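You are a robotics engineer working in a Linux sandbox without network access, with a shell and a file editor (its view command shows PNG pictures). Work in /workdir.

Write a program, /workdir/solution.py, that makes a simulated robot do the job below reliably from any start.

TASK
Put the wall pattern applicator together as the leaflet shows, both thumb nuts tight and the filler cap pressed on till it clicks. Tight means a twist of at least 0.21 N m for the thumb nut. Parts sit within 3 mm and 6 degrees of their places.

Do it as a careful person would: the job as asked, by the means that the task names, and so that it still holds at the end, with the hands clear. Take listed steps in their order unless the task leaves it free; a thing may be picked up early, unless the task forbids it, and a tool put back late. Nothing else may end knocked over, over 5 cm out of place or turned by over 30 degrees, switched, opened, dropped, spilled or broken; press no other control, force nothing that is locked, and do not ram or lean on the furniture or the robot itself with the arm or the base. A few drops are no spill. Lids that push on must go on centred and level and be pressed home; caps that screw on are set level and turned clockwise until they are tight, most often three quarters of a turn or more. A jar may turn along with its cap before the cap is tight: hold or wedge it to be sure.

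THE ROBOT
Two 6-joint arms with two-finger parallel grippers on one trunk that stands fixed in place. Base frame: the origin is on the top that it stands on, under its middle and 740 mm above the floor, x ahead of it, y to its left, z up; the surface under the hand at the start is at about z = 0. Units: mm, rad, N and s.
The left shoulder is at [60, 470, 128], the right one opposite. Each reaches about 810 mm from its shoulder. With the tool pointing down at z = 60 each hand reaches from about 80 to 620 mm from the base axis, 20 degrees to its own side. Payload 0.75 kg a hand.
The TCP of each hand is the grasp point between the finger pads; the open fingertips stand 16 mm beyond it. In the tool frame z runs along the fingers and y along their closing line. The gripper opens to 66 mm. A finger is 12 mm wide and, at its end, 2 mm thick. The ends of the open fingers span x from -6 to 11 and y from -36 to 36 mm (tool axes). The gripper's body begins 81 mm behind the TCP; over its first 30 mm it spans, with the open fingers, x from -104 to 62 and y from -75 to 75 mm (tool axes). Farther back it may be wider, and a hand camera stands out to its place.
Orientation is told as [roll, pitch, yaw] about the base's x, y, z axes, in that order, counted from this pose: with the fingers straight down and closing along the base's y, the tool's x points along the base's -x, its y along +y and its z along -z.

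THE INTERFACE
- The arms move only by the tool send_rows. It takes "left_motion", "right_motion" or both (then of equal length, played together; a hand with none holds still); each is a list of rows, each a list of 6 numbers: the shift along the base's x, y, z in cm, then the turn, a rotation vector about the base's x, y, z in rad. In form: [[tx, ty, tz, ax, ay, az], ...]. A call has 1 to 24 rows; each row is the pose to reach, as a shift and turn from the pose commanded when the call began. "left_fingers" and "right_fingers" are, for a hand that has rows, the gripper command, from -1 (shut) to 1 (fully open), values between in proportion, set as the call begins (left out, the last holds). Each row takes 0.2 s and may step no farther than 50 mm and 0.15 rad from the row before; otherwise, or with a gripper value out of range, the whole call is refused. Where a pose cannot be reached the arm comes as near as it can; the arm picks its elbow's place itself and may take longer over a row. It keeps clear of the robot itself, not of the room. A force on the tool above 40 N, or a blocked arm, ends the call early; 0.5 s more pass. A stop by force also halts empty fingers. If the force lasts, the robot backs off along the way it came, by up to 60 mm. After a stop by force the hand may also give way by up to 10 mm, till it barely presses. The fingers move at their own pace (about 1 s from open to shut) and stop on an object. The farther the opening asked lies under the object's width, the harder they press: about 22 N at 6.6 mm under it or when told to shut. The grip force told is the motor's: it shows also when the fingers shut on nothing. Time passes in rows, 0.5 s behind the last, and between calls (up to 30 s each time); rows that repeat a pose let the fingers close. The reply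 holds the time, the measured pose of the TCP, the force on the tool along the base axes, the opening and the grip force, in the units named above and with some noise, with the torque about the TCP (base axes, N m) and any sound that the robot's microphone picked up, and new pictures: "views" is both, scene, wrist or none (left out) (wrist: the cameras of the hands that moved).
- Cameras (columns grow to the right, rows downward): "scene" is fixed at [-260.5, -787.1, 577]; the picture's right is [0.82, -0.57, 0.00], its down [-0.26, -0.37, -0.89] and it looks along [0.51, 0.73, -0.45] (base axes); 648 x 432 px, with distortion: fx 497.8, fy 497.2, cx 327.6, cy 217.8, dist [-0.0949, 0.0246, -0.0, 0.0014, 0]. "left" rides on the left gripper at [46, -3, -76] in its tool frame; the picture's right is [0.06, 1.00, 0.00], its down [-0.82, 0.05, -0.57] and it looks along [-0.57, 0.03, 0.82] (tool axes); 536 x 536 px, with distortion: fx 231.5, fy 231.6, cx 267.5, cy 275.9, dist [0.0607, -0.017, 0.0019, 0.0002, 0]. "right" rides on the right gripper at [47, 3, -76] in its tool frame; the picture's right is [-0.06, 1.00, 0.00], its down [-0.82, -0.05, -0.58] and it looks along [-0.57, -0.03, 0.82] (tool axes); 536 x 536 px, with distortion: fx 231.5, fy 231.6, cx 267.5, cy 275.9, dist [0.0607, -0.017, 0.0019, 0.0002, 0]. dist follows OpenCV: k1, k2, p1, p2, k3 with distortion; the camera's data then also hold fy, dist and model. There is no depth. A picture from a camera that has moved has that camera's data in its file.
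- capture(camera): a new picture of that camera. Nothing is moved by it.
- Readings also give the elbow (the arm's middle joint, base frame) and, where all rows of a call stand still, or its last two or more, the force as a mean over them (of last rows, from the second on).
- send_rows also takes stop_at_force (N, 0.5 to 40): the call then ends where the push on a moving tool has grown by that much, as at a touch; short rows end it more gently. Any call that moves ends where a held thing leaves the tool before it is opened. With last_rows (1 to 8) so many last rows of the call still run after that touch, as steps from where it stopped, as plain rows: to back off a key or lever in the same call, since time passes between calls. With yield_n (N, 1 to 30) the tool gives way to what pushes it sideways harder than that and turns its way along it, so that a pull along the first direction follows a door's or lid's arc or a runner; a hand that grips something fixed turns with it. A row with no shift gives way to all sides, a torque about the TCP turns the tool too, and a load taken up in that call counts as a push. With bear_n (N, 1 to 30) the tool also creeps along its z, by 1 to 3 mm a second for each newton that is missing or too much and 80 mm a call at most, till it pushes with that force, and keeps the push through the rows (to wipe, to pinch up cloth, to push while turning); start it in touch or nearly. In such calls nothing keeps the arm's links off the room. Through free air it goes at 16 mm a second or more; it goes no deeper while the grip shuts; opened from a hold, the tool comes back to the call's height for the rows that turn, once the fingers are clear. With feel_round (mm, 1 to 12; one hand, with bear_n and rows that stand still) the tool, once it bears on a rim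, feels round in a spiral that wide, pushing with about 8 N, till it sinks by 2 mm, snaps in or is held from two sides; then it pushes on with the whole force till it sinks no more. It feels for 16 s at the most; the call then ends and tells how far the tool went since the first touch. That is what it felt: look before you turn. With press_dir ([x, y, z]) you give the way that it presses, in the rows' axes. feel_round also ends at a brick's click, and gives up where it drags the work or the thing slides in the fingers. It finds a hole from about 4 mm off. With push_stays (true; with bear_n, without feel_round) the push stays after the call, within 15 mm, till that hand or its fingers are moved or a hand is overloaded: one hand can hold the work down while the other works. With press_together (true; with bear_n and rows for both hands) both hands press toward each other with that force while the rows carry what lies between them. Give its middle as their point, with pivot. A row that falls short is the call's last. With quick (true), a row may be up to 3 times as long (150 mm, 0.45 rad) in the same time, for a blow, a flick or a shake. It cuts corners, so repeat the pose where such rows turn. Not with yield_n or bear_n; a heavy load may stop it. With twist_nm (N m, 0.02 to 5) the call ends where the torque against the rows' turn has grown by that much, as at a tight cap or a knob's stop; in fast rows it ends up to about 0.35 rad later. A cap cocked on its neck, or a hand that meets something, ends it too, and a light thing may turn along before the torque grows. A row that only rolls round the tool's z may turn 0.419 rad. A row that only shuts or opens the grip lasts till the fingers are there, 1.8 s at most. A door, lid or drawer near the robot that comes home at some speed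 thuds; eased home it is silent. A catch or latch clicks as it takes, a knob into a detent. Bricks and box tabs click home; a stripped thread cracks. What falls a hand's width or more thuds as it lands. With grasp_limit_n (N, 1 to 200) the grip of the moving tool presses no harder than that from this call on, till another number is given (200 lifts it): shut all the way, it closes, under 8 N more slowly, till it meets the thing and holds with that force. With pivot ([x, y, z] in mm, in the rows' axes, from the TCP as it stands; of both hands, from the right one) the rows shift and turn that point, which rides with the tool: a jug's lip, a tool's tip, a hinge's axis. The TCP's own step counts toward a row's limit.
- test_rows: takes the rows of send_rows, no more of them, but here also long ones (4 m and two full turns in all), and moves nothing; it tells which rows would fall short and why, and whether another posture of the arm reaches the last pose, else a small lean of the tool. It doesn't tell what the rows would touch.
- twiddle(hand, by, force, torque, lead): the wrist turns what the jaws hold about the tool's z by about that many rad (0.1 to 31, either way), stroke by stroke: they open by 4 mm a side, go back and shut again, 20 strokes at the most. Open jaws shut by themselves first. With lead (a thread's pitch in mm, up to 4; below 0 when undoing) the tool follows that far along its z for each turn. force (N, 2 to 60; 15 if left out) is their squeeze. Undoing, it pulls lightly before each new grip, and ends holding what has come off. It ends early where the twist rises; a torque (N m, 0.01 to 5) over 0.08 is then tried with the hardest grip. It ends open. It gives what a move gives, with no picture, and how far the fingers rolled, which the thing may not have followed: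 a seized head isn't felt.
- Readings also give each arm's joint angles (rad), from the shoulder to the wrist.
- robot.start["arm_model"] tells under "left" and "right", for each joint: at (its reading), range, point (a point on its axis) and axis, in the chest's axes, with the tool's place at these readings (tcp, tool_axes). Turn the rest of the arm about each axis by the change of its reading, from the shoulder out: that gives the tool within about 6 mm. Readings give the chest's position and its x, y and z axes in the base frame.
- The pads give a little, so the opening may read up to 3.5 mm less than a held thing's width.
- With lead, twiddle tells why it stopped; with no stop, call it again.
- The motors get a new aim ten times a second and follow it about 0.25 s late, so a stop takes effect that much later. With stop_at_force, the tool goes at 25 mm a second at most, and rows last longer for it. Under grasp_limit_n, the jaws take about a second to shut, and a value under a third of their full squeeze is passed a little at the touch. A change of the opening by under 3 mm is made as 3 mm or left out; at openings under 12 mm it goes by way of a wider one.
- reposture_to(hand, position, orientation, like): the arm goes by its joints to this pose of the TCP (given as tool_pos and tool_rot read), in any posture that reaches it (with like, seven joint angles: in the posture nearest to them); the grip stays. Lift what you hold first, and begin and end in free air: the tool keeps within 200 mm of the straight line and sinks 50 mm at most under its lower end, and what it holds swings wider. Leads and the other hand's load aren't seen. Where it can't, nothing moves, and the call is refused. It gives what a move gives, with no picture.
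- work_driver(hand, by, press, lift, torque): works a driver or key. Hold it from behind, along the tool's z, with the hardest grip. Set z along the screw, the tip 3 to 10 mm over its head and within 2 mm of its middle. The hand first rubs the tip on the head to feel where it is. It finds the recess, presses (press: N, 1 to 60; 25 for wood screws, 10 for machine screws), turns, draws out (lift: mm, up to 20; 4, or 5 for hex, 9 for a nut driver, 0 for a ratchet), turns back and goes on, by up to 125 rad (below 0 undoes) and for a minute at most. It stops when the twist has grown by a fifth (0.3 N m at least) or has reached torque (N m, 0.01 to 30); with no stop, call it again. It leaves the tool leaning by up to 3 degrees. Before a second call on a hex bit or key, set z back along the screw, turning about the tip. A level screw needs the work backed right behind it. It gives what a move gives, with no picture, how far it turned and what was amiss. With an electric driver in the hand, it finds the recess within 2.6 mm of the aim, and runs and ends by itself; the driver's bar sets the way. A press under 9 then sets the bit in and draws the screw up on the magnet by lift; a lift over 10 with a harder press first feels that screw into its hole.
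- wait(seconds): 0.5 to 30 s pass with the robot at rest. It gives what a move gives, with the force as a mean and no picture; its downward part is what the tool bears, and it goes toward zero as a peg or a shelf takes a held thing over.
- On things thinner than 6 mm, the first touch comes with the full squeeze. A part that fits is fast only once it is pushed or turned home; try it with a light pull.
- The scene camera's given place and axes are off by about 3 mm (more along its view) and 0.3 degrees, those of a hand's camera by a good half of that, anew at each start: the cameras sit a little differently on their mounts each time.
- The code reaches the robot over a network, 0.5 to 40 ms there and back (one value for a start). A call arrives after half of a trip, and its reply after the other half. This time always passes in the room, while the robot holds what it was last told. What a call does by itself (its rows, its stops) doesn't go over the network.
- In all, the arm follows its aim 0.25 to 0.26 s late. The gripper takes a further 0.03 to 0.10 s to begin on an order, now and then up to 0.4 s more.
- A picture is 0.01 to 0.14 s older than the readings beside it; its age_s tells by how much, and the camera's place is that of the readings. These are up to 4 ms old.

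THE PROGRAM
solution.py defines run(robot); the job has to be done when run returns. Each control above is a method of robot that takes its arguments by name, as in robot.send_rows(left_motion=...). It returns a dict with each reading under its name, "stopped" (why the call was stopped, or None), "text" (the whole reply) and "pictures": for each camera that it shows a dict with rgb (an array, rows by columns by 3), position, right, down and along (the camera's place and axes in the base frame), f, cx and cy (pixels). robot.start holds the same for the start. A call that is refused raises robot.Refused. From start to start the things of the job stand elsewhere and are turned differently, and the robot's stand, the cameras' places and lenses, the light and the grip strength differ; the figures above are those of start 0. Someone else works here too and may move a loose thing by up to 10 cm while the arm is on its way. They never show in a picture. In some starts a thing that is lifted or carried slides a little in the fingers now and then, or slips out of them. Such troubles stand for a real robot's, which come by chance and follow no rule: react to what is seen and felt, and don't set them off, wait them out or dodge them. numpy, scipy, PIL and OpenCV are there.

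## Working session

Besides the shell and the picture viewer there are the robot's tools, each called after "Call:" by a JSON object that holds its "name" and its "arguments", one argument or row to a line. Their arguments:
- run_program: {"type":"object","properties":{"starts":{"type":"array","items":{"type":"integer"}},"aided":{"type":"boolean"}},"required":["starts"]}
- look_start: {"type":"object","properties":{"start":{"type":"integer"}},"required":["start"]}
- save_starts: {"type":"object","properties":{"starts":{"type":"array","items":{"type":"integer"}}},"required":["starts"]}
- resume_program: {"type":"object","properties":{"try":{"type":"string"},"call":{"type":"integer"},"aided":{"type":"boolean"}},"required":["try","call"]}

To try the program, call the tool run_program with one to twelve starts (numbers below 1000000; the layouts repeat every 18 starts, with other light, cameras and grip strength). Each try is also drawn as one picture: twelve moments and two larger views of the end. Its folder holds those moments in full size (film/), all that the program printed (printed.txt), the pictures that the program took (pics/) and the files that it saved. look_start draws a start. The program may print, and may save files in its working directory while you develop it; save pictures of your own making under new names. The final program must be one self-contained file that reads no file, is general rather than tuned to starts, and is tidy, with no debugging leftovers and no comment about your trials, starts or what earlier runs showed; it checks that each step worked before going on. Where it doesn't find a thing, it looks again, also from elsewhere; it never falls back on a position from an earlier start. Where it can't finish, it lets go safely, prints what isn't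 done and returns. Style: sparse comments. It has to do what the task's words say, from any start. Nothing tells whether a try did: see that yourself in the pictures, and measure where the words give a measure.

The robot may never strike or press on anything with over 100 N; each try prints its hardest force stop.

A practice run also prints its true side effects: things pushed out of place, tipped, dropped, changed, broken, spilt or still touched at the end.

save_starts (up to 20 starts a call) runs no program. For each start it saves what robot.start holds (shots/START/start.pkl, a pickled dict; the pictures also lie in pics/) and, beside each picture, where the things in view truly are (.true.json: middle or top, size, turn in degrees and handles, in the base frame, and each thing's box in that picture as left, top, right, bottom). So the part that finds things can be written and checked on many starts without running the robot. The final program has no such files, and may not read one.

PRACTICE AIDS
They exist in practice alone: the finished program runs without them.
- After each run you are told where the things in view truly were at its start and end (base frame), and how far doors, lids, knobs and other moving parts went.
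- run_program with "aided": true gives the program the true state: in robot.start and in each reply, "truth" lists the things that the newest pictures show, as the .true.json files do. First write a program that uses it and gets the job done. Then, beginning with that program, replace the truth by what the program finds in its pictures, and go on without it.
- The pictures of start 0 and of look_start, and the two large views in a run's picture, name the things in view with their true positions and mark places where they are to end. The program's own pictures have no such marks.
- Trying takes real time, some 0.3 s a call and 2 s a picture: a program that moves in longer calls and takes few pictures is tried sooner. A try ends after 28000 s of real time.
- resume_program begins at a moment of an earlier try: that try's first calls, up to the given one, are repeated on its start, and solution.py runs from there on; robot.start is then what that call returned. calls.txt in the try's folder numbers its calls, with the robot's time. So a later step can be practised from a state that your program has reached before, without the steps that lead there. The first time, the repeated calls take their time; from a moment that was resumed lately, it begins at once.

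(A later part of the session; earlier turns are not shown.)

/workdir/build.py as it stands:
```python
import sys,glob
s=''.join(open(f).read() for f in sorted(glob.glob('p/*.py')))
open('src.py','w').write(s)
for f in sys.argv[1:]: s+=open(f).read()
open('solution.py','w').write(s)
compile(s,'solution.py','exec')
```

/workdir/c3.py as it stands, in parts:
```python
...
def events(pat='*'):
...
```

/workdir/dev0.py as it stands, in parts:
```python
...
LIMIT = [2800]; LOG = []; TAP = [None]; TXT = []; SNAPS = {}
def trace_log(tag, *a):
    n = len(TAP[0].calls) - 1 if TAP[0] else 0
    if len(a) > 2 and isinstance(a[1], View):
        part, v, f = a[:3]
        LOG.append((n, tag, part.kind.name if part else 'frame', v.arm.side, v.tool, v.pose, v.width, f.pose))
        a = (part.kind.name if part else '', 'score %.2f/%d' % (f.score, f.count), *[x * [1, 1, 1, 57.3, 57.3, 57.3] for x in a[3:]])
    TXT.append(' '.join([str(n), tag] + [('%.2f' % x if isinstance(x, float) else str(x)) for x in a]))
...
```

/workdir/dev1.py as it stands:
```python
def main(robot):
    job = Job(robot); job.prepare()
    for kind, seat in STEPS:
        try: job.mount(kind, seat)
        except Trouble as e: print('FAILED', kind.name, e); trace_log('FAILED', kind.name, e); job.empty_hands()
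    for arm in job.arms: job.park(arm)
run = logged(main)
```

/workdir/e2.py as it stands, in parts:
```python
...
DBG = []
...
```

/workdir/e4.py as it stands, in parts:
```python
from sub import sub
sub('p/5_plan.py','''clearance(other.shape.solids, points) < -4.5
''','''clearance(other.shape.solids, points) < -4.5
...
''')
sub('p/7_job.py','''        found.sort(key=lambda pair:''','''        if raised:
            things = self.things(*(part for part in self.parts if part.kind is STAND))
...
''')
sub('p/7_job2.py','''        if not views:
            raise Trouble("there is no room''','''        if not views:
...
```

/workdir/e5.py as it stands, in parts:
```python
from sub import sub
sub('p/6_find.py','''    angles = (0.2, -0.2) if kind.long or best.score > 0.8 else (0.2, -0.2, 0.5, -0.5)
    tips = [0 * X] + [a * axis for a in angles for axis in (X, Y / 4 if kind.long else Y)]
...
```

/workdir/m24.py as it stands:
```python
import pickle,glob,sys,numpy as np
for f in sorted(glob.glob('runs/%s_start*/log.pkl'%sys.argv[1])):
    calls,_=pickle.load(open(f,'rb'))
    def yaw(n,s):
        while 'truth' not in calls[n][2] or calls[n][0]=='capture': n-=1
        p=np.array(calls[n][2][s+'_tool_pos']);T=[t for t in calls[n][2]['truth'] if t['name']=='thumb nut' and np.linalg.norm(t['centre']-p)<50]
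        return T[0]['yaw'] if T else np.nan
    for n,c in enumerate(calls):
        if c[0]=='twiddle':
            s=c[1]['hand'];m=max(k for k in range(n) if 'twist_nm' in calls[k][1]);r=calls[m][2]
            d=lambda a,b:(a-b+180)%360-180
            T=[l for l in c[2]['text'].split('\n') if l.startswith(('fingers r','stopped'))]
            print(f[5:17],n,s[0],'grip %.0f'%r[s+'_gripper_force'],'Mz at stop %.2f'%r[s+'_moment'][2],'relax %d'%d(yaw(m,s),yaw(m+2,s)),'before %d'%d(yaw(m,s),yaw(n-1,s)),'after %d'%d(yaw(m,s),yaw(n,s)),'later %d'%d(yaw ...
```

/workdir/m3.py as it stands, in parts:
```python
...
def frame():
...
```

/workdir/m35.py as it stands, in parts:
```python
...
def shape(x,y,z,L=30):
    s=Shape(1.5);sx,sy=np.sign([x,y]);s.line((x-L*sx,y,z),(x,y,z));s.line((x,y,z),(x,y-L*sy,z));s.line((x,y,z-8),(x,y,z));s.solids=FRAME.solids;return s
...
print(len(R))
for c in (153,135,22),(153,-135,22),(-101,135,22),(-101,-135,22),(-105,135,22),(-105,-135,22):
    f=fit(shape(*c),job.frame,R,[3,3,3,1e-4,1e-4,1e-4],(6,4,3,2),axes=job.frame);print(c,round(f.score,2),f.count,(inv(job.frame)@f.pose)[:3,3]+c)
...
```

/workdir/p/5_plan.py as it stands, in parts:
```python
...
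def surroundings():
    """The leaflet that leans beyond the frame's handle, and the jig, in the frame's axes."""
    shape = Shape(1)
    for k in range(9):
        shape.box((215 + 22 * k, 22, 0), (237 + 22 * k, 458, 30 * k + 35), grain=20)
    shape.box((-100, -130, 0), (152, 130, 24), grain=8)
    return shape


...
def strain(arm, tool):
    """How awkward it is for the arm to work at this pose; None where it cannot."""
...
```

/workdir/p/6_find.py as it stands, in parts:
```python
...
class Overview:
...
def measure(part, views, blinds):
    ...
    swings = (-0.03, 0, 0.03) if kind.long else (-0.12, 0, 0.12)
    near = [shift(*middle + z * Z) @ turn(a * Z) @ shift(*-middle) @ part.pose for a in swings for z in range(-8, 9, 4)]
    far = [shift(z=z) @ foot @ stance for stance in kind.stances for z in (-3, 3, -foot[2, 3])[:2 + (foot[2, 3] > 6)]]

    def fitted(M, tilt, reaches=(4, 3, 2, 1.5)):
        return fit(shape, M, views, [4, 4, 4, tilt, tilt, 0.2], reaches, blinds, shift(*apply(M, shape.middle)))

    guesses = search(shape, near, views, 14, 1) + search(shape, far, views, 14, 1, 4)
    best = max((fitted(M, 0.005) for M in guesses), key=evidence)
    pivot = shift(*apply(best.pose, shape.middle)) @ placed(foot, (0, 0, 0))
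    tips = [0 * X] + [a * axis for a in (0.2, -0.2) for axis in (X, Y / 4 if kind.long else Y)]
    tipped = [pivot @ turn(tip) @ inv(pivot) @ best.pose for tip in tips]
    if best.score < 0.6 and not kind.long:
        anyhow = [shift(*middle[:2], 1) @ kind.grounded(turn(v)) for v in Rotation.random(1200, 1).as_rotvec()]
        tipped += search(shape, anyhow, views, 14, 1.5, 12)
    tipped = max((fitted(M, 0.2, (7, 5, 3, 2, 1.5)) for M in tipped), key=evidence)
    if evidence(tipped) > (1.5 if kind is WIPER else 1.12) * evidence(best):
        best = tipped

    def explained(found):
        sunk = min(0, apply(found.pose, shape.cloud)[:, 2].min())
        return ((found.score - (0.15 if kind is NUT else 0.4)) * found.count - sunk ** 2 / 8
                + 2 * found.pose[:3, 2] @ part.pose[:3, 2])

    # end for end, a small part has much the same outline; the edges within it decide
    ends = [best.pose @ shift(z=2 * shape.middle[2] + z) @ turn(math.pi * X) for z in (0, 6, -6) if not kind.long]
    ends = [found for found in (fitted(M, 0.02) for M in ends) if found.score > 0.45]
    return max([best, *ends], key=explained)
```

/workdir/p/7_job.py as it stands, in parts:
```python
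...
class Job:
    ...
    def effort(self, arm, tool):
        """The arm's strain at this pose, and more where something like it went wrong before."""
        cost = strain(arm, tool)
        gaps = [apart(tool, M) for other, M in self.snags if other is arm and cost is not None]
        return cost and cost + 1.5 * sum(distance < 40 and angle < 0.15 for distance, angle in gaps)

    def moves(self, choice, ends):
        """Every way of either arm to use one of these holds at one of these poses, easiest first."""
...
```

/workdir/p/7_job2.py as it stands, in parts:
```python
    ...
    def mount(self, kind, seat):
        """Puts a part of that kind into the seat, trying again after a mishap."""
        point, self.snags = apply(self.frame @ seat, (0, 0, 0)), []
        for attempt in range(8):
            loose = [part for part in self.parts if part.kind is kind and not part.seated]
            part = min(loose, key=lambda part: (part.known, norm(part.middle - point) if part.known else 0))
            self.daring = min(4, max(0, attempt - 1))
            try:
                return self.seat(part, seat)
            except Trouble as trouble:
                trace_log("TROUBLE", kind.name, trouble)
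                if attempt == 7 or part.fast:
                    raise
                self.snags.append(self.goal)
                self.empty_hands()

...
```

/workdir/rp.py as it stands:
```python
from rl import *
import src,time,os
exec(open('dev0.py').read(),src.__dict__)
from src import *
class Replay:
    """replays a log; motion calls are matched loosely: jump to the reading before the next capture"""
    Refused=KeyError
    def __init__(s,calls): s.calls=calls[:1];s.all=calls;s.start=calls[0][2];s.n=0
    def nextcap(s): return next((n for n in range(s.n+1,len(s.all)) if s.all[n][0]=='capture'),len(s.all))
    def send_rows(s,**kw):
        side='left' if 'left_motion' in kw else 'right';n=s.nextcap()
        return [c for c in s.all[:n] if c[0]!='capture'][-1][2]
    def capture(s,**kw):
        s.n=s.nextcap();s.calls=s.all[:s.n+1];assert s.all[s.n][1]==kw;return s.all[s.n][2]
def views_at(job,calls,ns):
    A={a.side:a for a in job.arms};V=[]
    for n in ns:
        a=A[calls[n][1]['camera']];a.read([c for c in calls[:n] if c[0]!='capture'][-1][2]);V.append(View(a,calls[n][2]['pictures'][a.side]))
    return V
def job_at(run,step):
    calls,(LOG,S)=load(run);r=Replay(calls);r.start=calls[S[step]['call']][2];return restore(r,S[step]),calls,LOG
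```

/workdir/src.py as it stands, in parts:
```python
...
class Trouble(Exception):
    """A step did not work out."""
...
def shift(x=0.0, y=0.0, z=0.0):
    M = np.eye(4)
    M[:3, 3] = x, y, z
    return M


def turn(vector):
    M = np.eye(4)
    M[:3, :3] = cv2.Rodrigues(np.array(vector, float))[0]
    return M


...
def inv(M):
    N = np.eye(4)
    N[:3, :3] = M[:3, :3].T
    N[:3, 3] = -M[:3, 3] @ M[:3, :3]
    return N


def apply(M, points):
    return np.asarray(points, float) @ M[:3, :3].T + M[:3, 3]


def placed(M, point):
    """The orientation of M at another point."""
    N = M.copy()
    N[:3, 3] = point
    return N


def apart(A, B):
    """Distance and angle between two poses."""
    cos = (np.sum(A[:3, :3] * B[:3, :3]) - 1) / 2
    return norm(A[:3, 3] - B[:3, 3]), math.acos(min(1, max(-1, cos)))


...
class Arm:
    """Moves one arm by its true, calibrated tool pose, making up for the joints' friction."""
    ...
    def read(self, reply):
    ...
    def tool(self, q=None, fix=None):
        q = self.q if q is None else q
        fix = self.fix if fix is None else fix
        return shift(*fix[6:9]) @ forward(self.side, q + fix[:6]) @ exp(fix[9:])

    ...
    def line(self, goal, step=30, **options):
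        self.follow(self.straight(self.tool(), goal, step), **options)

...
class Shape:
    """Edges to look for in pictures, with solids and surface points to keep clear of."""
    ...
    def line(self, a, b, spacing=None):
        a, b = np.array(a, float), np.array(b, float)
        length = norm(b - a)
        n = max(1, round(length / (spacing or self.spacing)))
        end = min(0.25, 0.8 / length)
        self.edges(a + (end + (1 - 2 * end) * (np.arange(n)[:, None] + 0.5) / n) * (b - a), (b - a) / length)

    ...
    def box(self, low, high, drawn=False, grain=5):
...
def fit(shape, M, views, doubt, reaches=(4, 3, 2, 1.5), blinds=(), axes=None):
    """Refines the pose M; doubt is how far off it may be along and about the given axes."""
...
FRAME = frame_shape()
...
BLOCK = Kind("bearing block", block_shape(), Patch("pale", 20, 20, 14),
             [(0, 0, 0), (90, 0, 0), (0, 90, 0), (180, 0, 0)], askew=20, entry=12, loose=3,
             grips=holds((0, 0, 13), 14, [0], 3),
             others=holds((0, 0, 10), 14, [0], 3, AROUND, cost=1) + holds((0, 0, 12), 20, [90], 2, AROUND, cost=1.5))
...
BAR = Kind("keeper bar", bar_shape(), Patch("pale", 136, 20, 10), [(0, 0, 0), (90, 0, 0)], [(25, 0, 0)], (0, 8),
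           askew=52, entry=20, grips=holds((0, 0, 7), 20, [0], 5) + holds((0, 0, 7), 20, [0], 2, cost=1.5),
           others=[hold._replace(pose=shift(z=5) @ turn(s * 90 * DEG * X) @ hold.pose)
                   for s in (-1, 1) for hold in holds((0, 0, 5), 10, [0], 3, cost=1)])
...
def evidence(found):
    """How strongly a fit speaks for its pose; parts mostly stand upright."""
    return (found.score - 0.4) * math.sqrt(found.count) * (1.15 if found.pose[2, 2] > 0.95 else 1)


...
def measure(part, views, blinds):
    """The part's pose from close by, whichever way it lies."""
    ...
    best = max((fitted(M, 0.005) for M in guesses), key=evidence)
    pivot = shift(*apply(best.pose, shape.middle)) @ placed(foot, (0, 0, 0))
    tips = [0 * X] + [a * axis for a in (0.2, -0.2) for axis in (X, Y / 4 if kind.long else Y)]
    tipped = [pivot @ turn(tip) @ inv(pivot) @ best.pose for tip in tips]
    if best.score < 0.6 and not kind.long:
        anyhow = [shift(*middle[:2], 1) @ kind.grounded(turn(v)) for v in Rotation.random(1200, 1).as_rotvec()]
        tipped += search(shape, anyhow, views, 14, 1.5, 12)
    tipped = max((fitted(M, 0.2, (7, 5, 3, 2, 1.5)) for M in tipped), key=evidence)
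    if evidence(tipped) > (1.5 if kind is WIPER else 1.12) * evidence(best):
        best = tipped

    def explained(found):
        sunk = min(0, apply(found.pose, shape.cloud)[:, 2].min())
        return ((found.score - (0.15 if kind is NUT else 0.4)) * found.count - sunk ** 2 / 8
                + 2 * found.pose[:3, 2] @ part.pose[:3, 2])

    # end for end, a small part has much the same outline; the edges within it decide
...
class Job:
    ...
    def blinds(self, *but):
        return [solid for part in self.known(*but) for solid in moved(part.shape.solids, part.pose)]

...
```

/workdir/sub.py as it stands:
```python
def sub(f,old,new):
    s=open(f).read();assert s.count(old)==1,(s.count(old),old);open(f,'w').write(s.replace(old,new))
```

View /workdir/v/a.png

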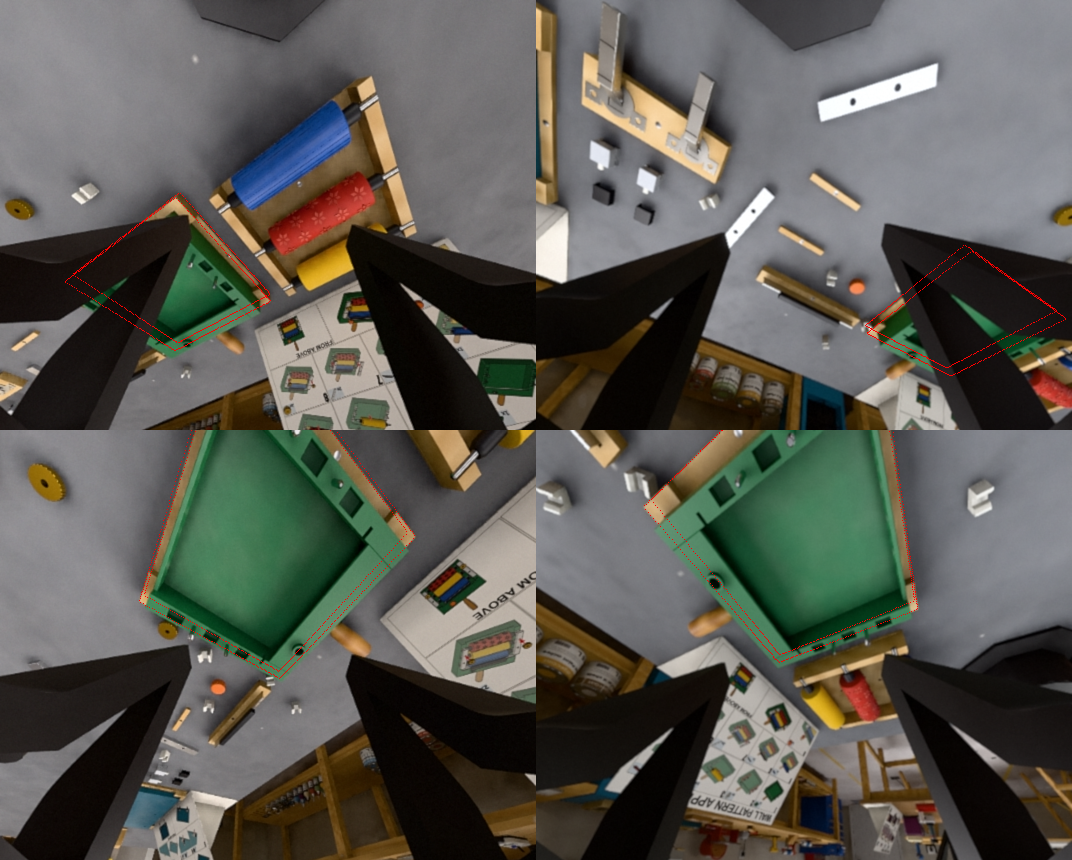

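```bash
cd /workdir && python3 - <<'E' 2>&1 | tail
s=open('m35.py').read();s=s[:s.index('for c in (153')]
s+='''
def L(a,b):
    s=Shape(1.5);s.line(a,b);s.solids=FRAME.solids;return s
for z in 6,10,14:
  for a,b in ((-40,-135,z),(90,-135,z)),((-101,-80,z),(-101,80,z)):
    f=fit(L(a,b),job.frame,R,[3,3,3,1e-4,1e-4,1e-4],(4,3,2),axes=job.frame);print(a,round(f.score,2),f.count,(inv(job.frame)@f.pose)[:3,3]+a)
for x in 108,116: 
    f=fit(L((x,-135,22),(x,-120,22)),job.frame,R,[3,.1,.1,1e-4,1e-4,1e-4],(6,4,3,2),axes=job.frame);print(round(f.score,2),f.count,(inv(job.frame)@f.pose)[0,3]+x)
'''
exec(s)
E
cat > c11.py <<'E'
from c3 import *
import inspect
s=inspect.getsource(src.measure).replace("    if evidence(tipped) >","    DBG.append((best,tipped))\n    if evidence(tipped) >");src.DBG=[];exec(s,src.__dict__)
k=0
for run,n,job,part,views,T,pose in events():
    if part.kind is not BAR: continue
    k+=1
    if k%2!=int(sys.argv[1]): continue
    src.measure(part,views,job.blinds(part));b,t=src.DBG[-1];r=evidence(t)/evidence(b)
    if r>1.06: print(run[9:],n,T and T['tilt'],'r %.2f'%r,'%.2f/%d'%(b.score,b.count),b.pose[2,:3],'%.2f/%d'%(t.score,t.count),t.pose[2,:3],'bot %.1f %.1f'%(apply(b.pose,BAR.shape.cloud)[:,2].min(),apply(t.pose,BAR.shape.cloud)[:,2].min()))
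print(k)
E
python3 c3.py $(cd runs; ls -d 031_*) ; echo 0 1 | OMP_NUM_THREADS=1 xargs -P2 -n1 python3 c11.py 2>&1 | sed 's/  */ /g' | tail -50
```

```text
86
(-40, -135, 6) 0.99 2822 [ -39.99 -134.93    5.53]
(-101, -80, 6) 0.82 3252 [-101.14  -80.      5.63]
(-40, -135, 10) 0.97 2903 [ -39.99 -134.94    5.54]
(-101, -80, 10) 0.82 3351 [-101.18  -80.      5.8 ]
(-40, -135, 14) 0.95 2961 [ -39.99 -134.94    5.54]
(-101, -80, 14) 0.8 3444 [-101.19  -80.      5.84]
0.95 406 112.04315630834844
0.95 406 112.04527060879076
246 473 0 r 1.34 0.82/341 [0. 0. 1.] 0.93/394 [0. 0.07 1. ] bot -2.5 -3.3
247 405 0 r 1.51 0.74/341 [-0. -0. 1.] 0.87/394 [-0.01 -0.11 0.99] bot 0.8 -0.8
247 461 0 r 1.33 0.74/343 [-0. -0.01 1. ] 0.82/394 [-0.01 -0.1 0.99] bot -0.8 -1.9
248 423 0 r 1.28 0.80/327 [-0.01 -0.01 1. ] 0.88/373 [-0.01 -0.11 0.99] bot -2.3 -3.3
249 772 0 r 1.42 0.79/341 [-0. -0. 1.] 0.91/394 [ 0. -0.11 0.99] bot 1.3 0.3
250 448 0 r 1.20 0.83/343 [-0. -0. 1.] 0.89/394 [-0. -0.1 1. ] bot 8.5 7.5
250 507 0 r 1.38 0.85/331 [ 0. -0. 1.] 0.97/382 [ 0. -0.09 1. ] bot 8.0 7.3
251 473 6 r 2.47 0.60/341 [-0. 0. 1.] 0.85/395 [-0.09 -0.1 0.99] bot 8.6 0.4
252 490 0 r 1.30 0.80/343 [0. 0.01 1. ] 0.89/394 [0.01 0.14 0.99] bot -1.1 -2.1
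253 479 0 r 1.32 0.78/341 [0. 0. 1.] 0.86/394 [0.01 0.06 1. ] bot 1.7 1.0
90
217 456 0 r 1.35 0.85/343 [-0. 0. 1.] 0.96/394 [-0.01 0.06 1. ] bot -0.3 -1.0
218 575 0 r 1.40 0.84/329 [0. 0. 1.] 0.97/382 [ 0. -0.11 0.99] bot 0.2 -0.5
220 386 0 r 1.41 0.82/341 [ 0. -0. 1.] 0.95/394 [ 0. -0.11 0.99] bot 8.5 7.5
220 437 0 r 1.39 0.82/341 [ 0. -0. 1.] 0.94/394 [-0. -0.13 0.99] bot 0.6 -0.5
221 438 30 r 1.29 0.77/347 [-0. 0.42 0.91] 0.85/394 [-0. 0.51 0.86] bot -0.5 -1.5
221 467 30 r 1.64 0.73/340 [-0. 0.42 0.91] 0.90/385 [-0.01 0.51 0.86] bot -2.3 -2.3
221 496 30 r 1.10 0.85/331 [-0.01 0.54 0.84] 0.89/330 [-0. 0.45 0.89] bot -2.1 -1.2
223 403 0 r 1.18 0.97/138 [-0. -0. 1.] 0.97/191 [-0. 0.06 1. ] bot -0.3 -0.9
225 494 0 r 1.42 0.83/343 [0. 0. 1.] 0.96/394 [0. 0.08 1. ] bot -0.8 -1.6
225 598 90 r 1.33 0.82/309 [0. 1. 0.01] 0.95/310 [-0. 0.99 0.1 ] bot 1.4 1.3
227 525 0 r 1.56 0.72/343 [ 0. -0. 1.] 0.86/394 [0.01 0.1 1. ] bot 2.6 1.7
230 445 0 r 1.24 0.77/345 [0. 0. 1.] 0.83/394 [0.01 0.02 1. ] bot -2.0 -2.9
232 479 0 r 1.38 0.79/341 [ 0. -0. 1.] 0.90/394 [-0. -0.12 0.99] bot 8.2 7.4
232 534 0 r 1.38 0.86/331 [ 0. -0.01 1. ] 0.99/382 [ 0. -0.11 0.99] bot 7.5 6.6
234 502 0 r 1.34 0.83/343 [0. 0.01 1. ] 0.94/394 [0.01 0.1 0.99] bot -2.1 -3.1
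235 718 0 r 1.35 0.84/341 [-0. 0. 1.] 0.95/394 [-0. 0.07 1. ] bot 0.1 -0.6
235 772 0 r 1.10 0.97/345 [0. 0. 1.] 0.99/395 [0. 0.08 1. ] bot -0.4 -1.3
236 424 0 r 1.08 0.87/343 [-0. -0. 1.] 0.87/394 [ 0. -0.05 1. ] bot 1.2 1.3
237 603 0 r 1.35 0.73/343 [0. 0. 1.] 0.82/394 [ 0. -0.12 0.99] bot 10.3 8.8
238 491 0 r 1.48 0.77/341 [0. 0. 1.] 0.91/394 [0. 0.07 1. ] bot 1.9 1.2
241 608 0 r 1.20 0.95/138 [-0. -0. 1.] 0.96/191 [0. 0.06 1. ] bot -0.4 -1.0
242 644 0 r 1.52 0.78/341 [-0. -0. 1.] 0.93/394 [-0.01 -0.13 0.99] bot 1.8 0.1
242 704 5 r 2.10 0.64/341 [-0.01 0.01 1. ] 0.87/394 [-0.07 0.12 0.99] bot 5.1 -2.1
243 672 0 r 1.27 0.84/341 [-0. 0. 1.] 0.93/394 [-0. 0.06 1. ] bot -0.7 -1.2
243 731 0 r 1.35 0.84/343 [ 0. -0. 1.] 0.96/394 [0. 0.13 0.99] bot -0.7 -2.0
244 465 0 r 1.34 0.83/343 [ 0. -0.01 1. ] 0.94/394 [ 0. -0.11 0.99] bot -1.0 -1.7
245 491 0 r 1.35 0.85/343 [-0. 0. 1.] 0.97/394 [-0. 0.09 1. ] bot 0.5 -0.5
246 443 0 r 1.44 0.71/343 [-0. 0. 1.] 0.81/394 [-0.01 -0.11 0.99] bot 2.3 1.0
246 503 4 r 2.30 0.63/341 [-0. -0. 1.] 0.89/394 [-0.07 0.11 0.99] bot 8.7 1.1
247 430 0 r 1.31 0.80/345 [0. 0. 1.] 0.89/394 [0.01 0.03 1. ] bot -1.6 -2.2
247 473 0 r 1.14 0.88/394 [ 0. -0. 1.] 0.95/394 [ 0. -0.18 0.98] bot -1.5 -3.0
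248 453 0 r 1.30 0.71/343 [0. 0. 1.] 0.78/394 [0.01 0.04 1. ] bot -0.8 -2.4
249 747 0 r 1.32 0.85/345 [0. 0.01 1. ] 0.96/394 [-0. 0.07 1. ] bot 0.9 0.1
249 808 0 r 1.33 0.81/343 [0. 0. 1.] 0.91/394 [0. 0.11 0.99] bot -0.3 -1.2
250 476 0 r 1.34 0.83/341 [-0. 0. 1.] 0.93/394 [-0. 0.08 1. ] bot -0.8 -1.6
251 439 0 r 1.28 0.83/331 [ 0. -0.01 1. ] 0.95/333 [ 0.01 -0.06 1. ] bot 0.3 -0.4
253 451 0 r 1.67 0.72/343 [ 0. -0. 1.] 0.90/394 [ 0. -0.14 0.99] bot -0.2 -1.8
253 511 0 r 1.27 0.88/345 [0. 0. 1.] 0.97/395 [0. 0.1 1. ] bot 0.1 -1.2
90
```

```bash
cd /workdir && cat > e6.py <<'E'
from sub import sub
sub('p/5_plan.py','''    shape.box((-100, -130, 0), (152, 130, 24), grain=8)
''','''    shape.box((-101, -135, 0), (153, 135, 6), grain=8)
    for x, s in itertools.product((-101, 112), (-1, 1)):
        shape.box((x, s * 94, 0), (x + 41, s * 135, 22), grain=4)
''')
sub('p/6_find.py','''    def fitted(M, tilt, reaches=(4, 3, 2, 1.5)):
        return fit(shape, M, views, [4, 4, 4, tilt, tilt, 0.2], reaches, blinds, shift(*apply(M, shape.middle)))
''','''    def fitted(M, tilts=(0.005, 0.005), reaches=(4, 3, 2, 1.5)):
        return fit(shape, M, views, [4, 4, 4, *tilts, 0.2], reaches, blinds, placed(foot, apply(M, shape.middle)))
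''')
sub('p/6_find.py','''    best = max((fitted(M, 0.005) for M in guesses), key=evidence)
    pivot = shift(*apply(best.pose, shape.middle)) @ placed(foot, (0, 0, 0))
    tips = [0 * X] + [a * axis for a in (0.2, -0.2) for axis in (X, Y / 4 if kind.long else Y)]
    tipped = [pivot @ turn(tip) @ inv(pivot) @ best.pose for tip in tips]
''','''    best = max(map(fitted, guesses), key=evidence)
    pivot = placed(foot, apply(best.pose, shape.middle))
    roll = 0.005 if kind is BAR and np.abs(best.pose[2, 1:3]).min() < 0.2 else 0.2
    tips = [0 * X, roll * X, -roll * X, *(s * (0.05 if kind.long else 0.2) * Y for s in (-1, 1))]
    tipped = [pivot @ turn(tip) @ inv(pivot) @ best.pose for tip in tips]
''')
sub('p/6_find.py','''fitted(M, 0.2, (7, 5, 3, 2, 1.5))''','''fitted(M, (roll, 0.2), (7, 5, 3, 2, 1.5))''')
sub('p/6_find.py','''fitted(M, 0.02) for M in ends''','''fitted(M, (0.02, 0.02)) for M in ends''')
sub('p/7_job.py','''        cost = strain(arm, tool)
        gaps = [apart(tool, M) for other, M in self.snags if other is arm and cost is not None]
        return cost and cost + 1.5 * sum(distance < 40 and angle < 0.15 for distance, angle in gaps)
''','''        cost = strain(arm, tool)
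        near = [M for other, M in self.snags if other is arm and cost is not None and apart(tool, M)[0] < 40]
        return cost and cost + sum(1.0 * (apart(tool, M)[1] < 0.15) + 0.6 * (abs(tool[:3, 1] @ M[:3, 1]) > 0.95)
                                   for M in near)
''')
sub('p/7_job2.py','for attempt in range(8):','for attempt in range(12):')
sub('p/7_job2.py','if attempt == 7 or','if attempt == 11 or')
E
python3 e6.py && python3 build.py dev0.py dev1.py && cat > c12.py <<'E'
from c3 import *
k=0
for run,n,job,part,views,T,pose in events('0[23][19]*'):
    if part.kind is not BAR: continue
    k+=1
    if k%2!=int(sys.argv[1]): continue
    f=measure(part,views,job.blinds(part));tilt=math.degrees(math.acos(min(1,abs(f.pose[2,2]))))
    sc=[fit(part.shape,f.pose,[v],[.7]*3+[.01]*3,(3,2,1.5),job.blinds(part)).score for v in views]
    if T is None or abs(tilt-T['tilt'])>2 or min(sc)<.72: print(run[9:],n,T and T['tilt'],'%.0f %.2f'%(tilt,f.score),np.array(sc),f.pose[2,:3])
E
echo 0 1 | OMP_NUM_THREADS=1 xargs -P2 -n1 python3 c12.py 2>&1 | sed 's/  */ /g' | tail -20; echo 105 103 | OMP_NUM_THREADS=1 xargs -P2 -n1 python3 mock.py 2>&1 | cut -c1-250 | tail
```

```text
242 644 0 0 0.77 [0.63 1. ] [-0. -0. 1.]
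246 443 0 0 0.71 [0.71 0.94] [-0. 0. 1.]
246 503 4 4 0.80 [0.71 0.97] [-0.07 0. 1. ]
249 808 0 0 0.81 [0.7 0.96] [0. 0. 1.]
253 451 0 0 0.72 [0.71 0.98] [ 0. -0. 1.]
235 743 180 0 0.80 [0.75 0.94] [0. 0. 1.]
238 522 0 0 0.82 [0.71 1. ] [ 0. -0. 1.]
239 475 30 25 0.80 [0.91 0.79] [-0. 0.42 0.91]
242 735 4 8 0.75 [0.71 0.95] [-0.08 0.12 0.99]
245 465 6 5 0.78 [0.7 0.96] [ 0.09 -0.01 1. ]
248 423 0 0 0.80 [0.7 0.98] [-0.01 -0.01 1. ]
249 772 0 0 0.79 [0.69 0.96] [-0. -0. 1.]
252 490 0 0 0.81 [0.67 1. ] [0. 0. 1.]
103 sim 907s cpu 34s 0:LL 1:LL 2:rrLL 3:RR 4:RR 5:RR 6:LL 7:LL 8:LL 9:rr(9s) 10:rrLL 11:RR 12:rrLL 13:rrRR 14:RR {}
105 sim 871s cpu 40s 0:LL 1:rrLL 2:rrLL(10s) 3:RR 4:rrRR 5:RR 6:LL 7:LL 8:LL 9:RR 10:rrLL 11:RR 12:LL 13:RR 14:RR {}
```

```bash
cd /workdir && grep -h "slipped" runs/02[4-9]*/log.txt runs/031*/log.txt | grep TROUBLE | awk '{print $3,$4}' | sort | uniq -c; for r in runs/02[4-9]* runs/031*; do c=$(grep -c "TROUBLE.*slipped" $r/log.txt 2>/dev/null); echo -n "${c:-x} "; done; echo; python3 m24.py '031*' 2>&1 | cut -c1-150 | tail -22
```

```text
      5 bearing block
      4 in empty_hands
      2 keeper bar
      2 pattern roller
     23 thumb nut
      4 wiper it
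4 6 6 3 0 4 0 0 0 0 0 x 0 x x x 0 0 0 0 0 0 0 0 0 1 1 1 3 0 0 0 0 2 0 2 0 1 0 0 3 1 0 0 0 0 0 2 0 0 0 0 
031_start244 576 l grip 33 Mz at stop -0.17 relax 0 before 0 after 29 later 29 0.506 True t 14 [-1.  1. -0.]
031_start244 673 r grip 33 Mz at stop -0.25 relax 0 before 0 after 12 later 12 0.209 True t 18 [ 0.  1. -1.]
031_start245 621 l grip 33 Mz at stop -0.16 relax 0 before 0 after 19 later 19 0.698 True t 20 [-1.  0. -1.]
031_start245 691 r grip 33 Mz at stop -0.14 relax 0 before 0 after 22 later 22 1.204 False t 17 [ 0. -5.  0.]
031_start245 699 r grip 33 Mz at stop -0.14 relax 0 before 22 after 33 later 33 0.785 True t 24 [-1. -1.  5.]
031_start246 615 l grip 32 Mz at stop -0.22 relax -1 before 0 after 17 later 17 0.855 True t 26 [-1.  1. -1.]
031_start246 679 r grip 32 Mz at stop -0.13 relax 0 before 0 after 19 later 19 0.524 True t 42 [-1.  0. -6.]
031_start247 591 l grip 33 Mz at stop -0.16 relax 0 before 0 after 28 later 28 0.524 True t 19 [-0.  0.  0.]
031_start247 679 r grip 33 Mz at stop -0.21 relax 0 before 0 after 9 later 9  0.14 True t 13 [ 0.  0. -0.]
031_start248 612 l grip 33 Mz at stop -0.15 relax 0 before 0 after 21 later 21 0.506 True t 14 [-2. -0. -0.]
031_start248 683 r grip 33 Mz at stop -0.11 relax 0 before 0 after 26 later 26 0.506 True t 14 [ 0. -0.  0.]
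031_start249 901 l grip 22 Mz at stop -0.20 relax -1 before -1 after 34 later 34 1.204 False t 18 [-3.  4. -0.]
Traceback (most recent call last):
  File "/workdir/m24.py", line 13, in <module>
    print(f[5:17],n,s[0],'grip %.0f'%r[s+'_gripper_force'],'Mz at stop %.2f'%r[s+'_moment'][2],'relax %d'%d(yaw(m,s),yaw(m+2,s)),'before %d'%d(yaw(m,s
                                                                                                                                                      
ValueError: cannot convert float NaN to integer
```

```bash
cd /workdir && cat > dev3.py <<'E'

# test harness: lets go of some parts on the way, so that the recovery gets practised
LIMIT[0] = 3300
DOOM = {}
_pick, _send = Job.pick, Arm.send
def pick(job, arm, part, hold, **k):
    DOOM['rows'] = None
    _pick(job, arm, part, hold, **k)
    rng = DOOM.setdefault('rng', np.random.default_rng(int(abs(job.frame[0, 3]) * 1000)))
    if DOOM.get('n', 0) < 4 and not k and rng.random() < (0.1 if part.kind is BLOCK else 0.2): DOOM['rows'] = int(rng.integers(3, 32))
def send(arm, poses, opening=None, **options):
    k = DOOM.get('rows')
    if arm.load and k is not None:
        if k < len(poses):
            DOOM['rows'] = None; DOOM['n'] = DOOM.get('n', 0) + 1
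            if k: _send(arm, poses[:k], opening, **options)
            part, arm.load = arm.load, None
            trace_log('DROP', part.kind.name, part.middle)
            _send(arm, poses[k:k + 3], min(66, arm.width + 12))
            part.pose, part.known = arm.tool() @ arm.held, False
            raise Trouble('dropped for the test')
        DOOM['rows'] -= len(poses)
    _send(arm, poses, opening, **options)
Job.pick, Arm.send = pick, send
E
python3 build.py dev0.py dev1.py dev3.py; rm -rf runs/02[4-7]*/pics runs/01*/pics
```

```text
(no output)
```

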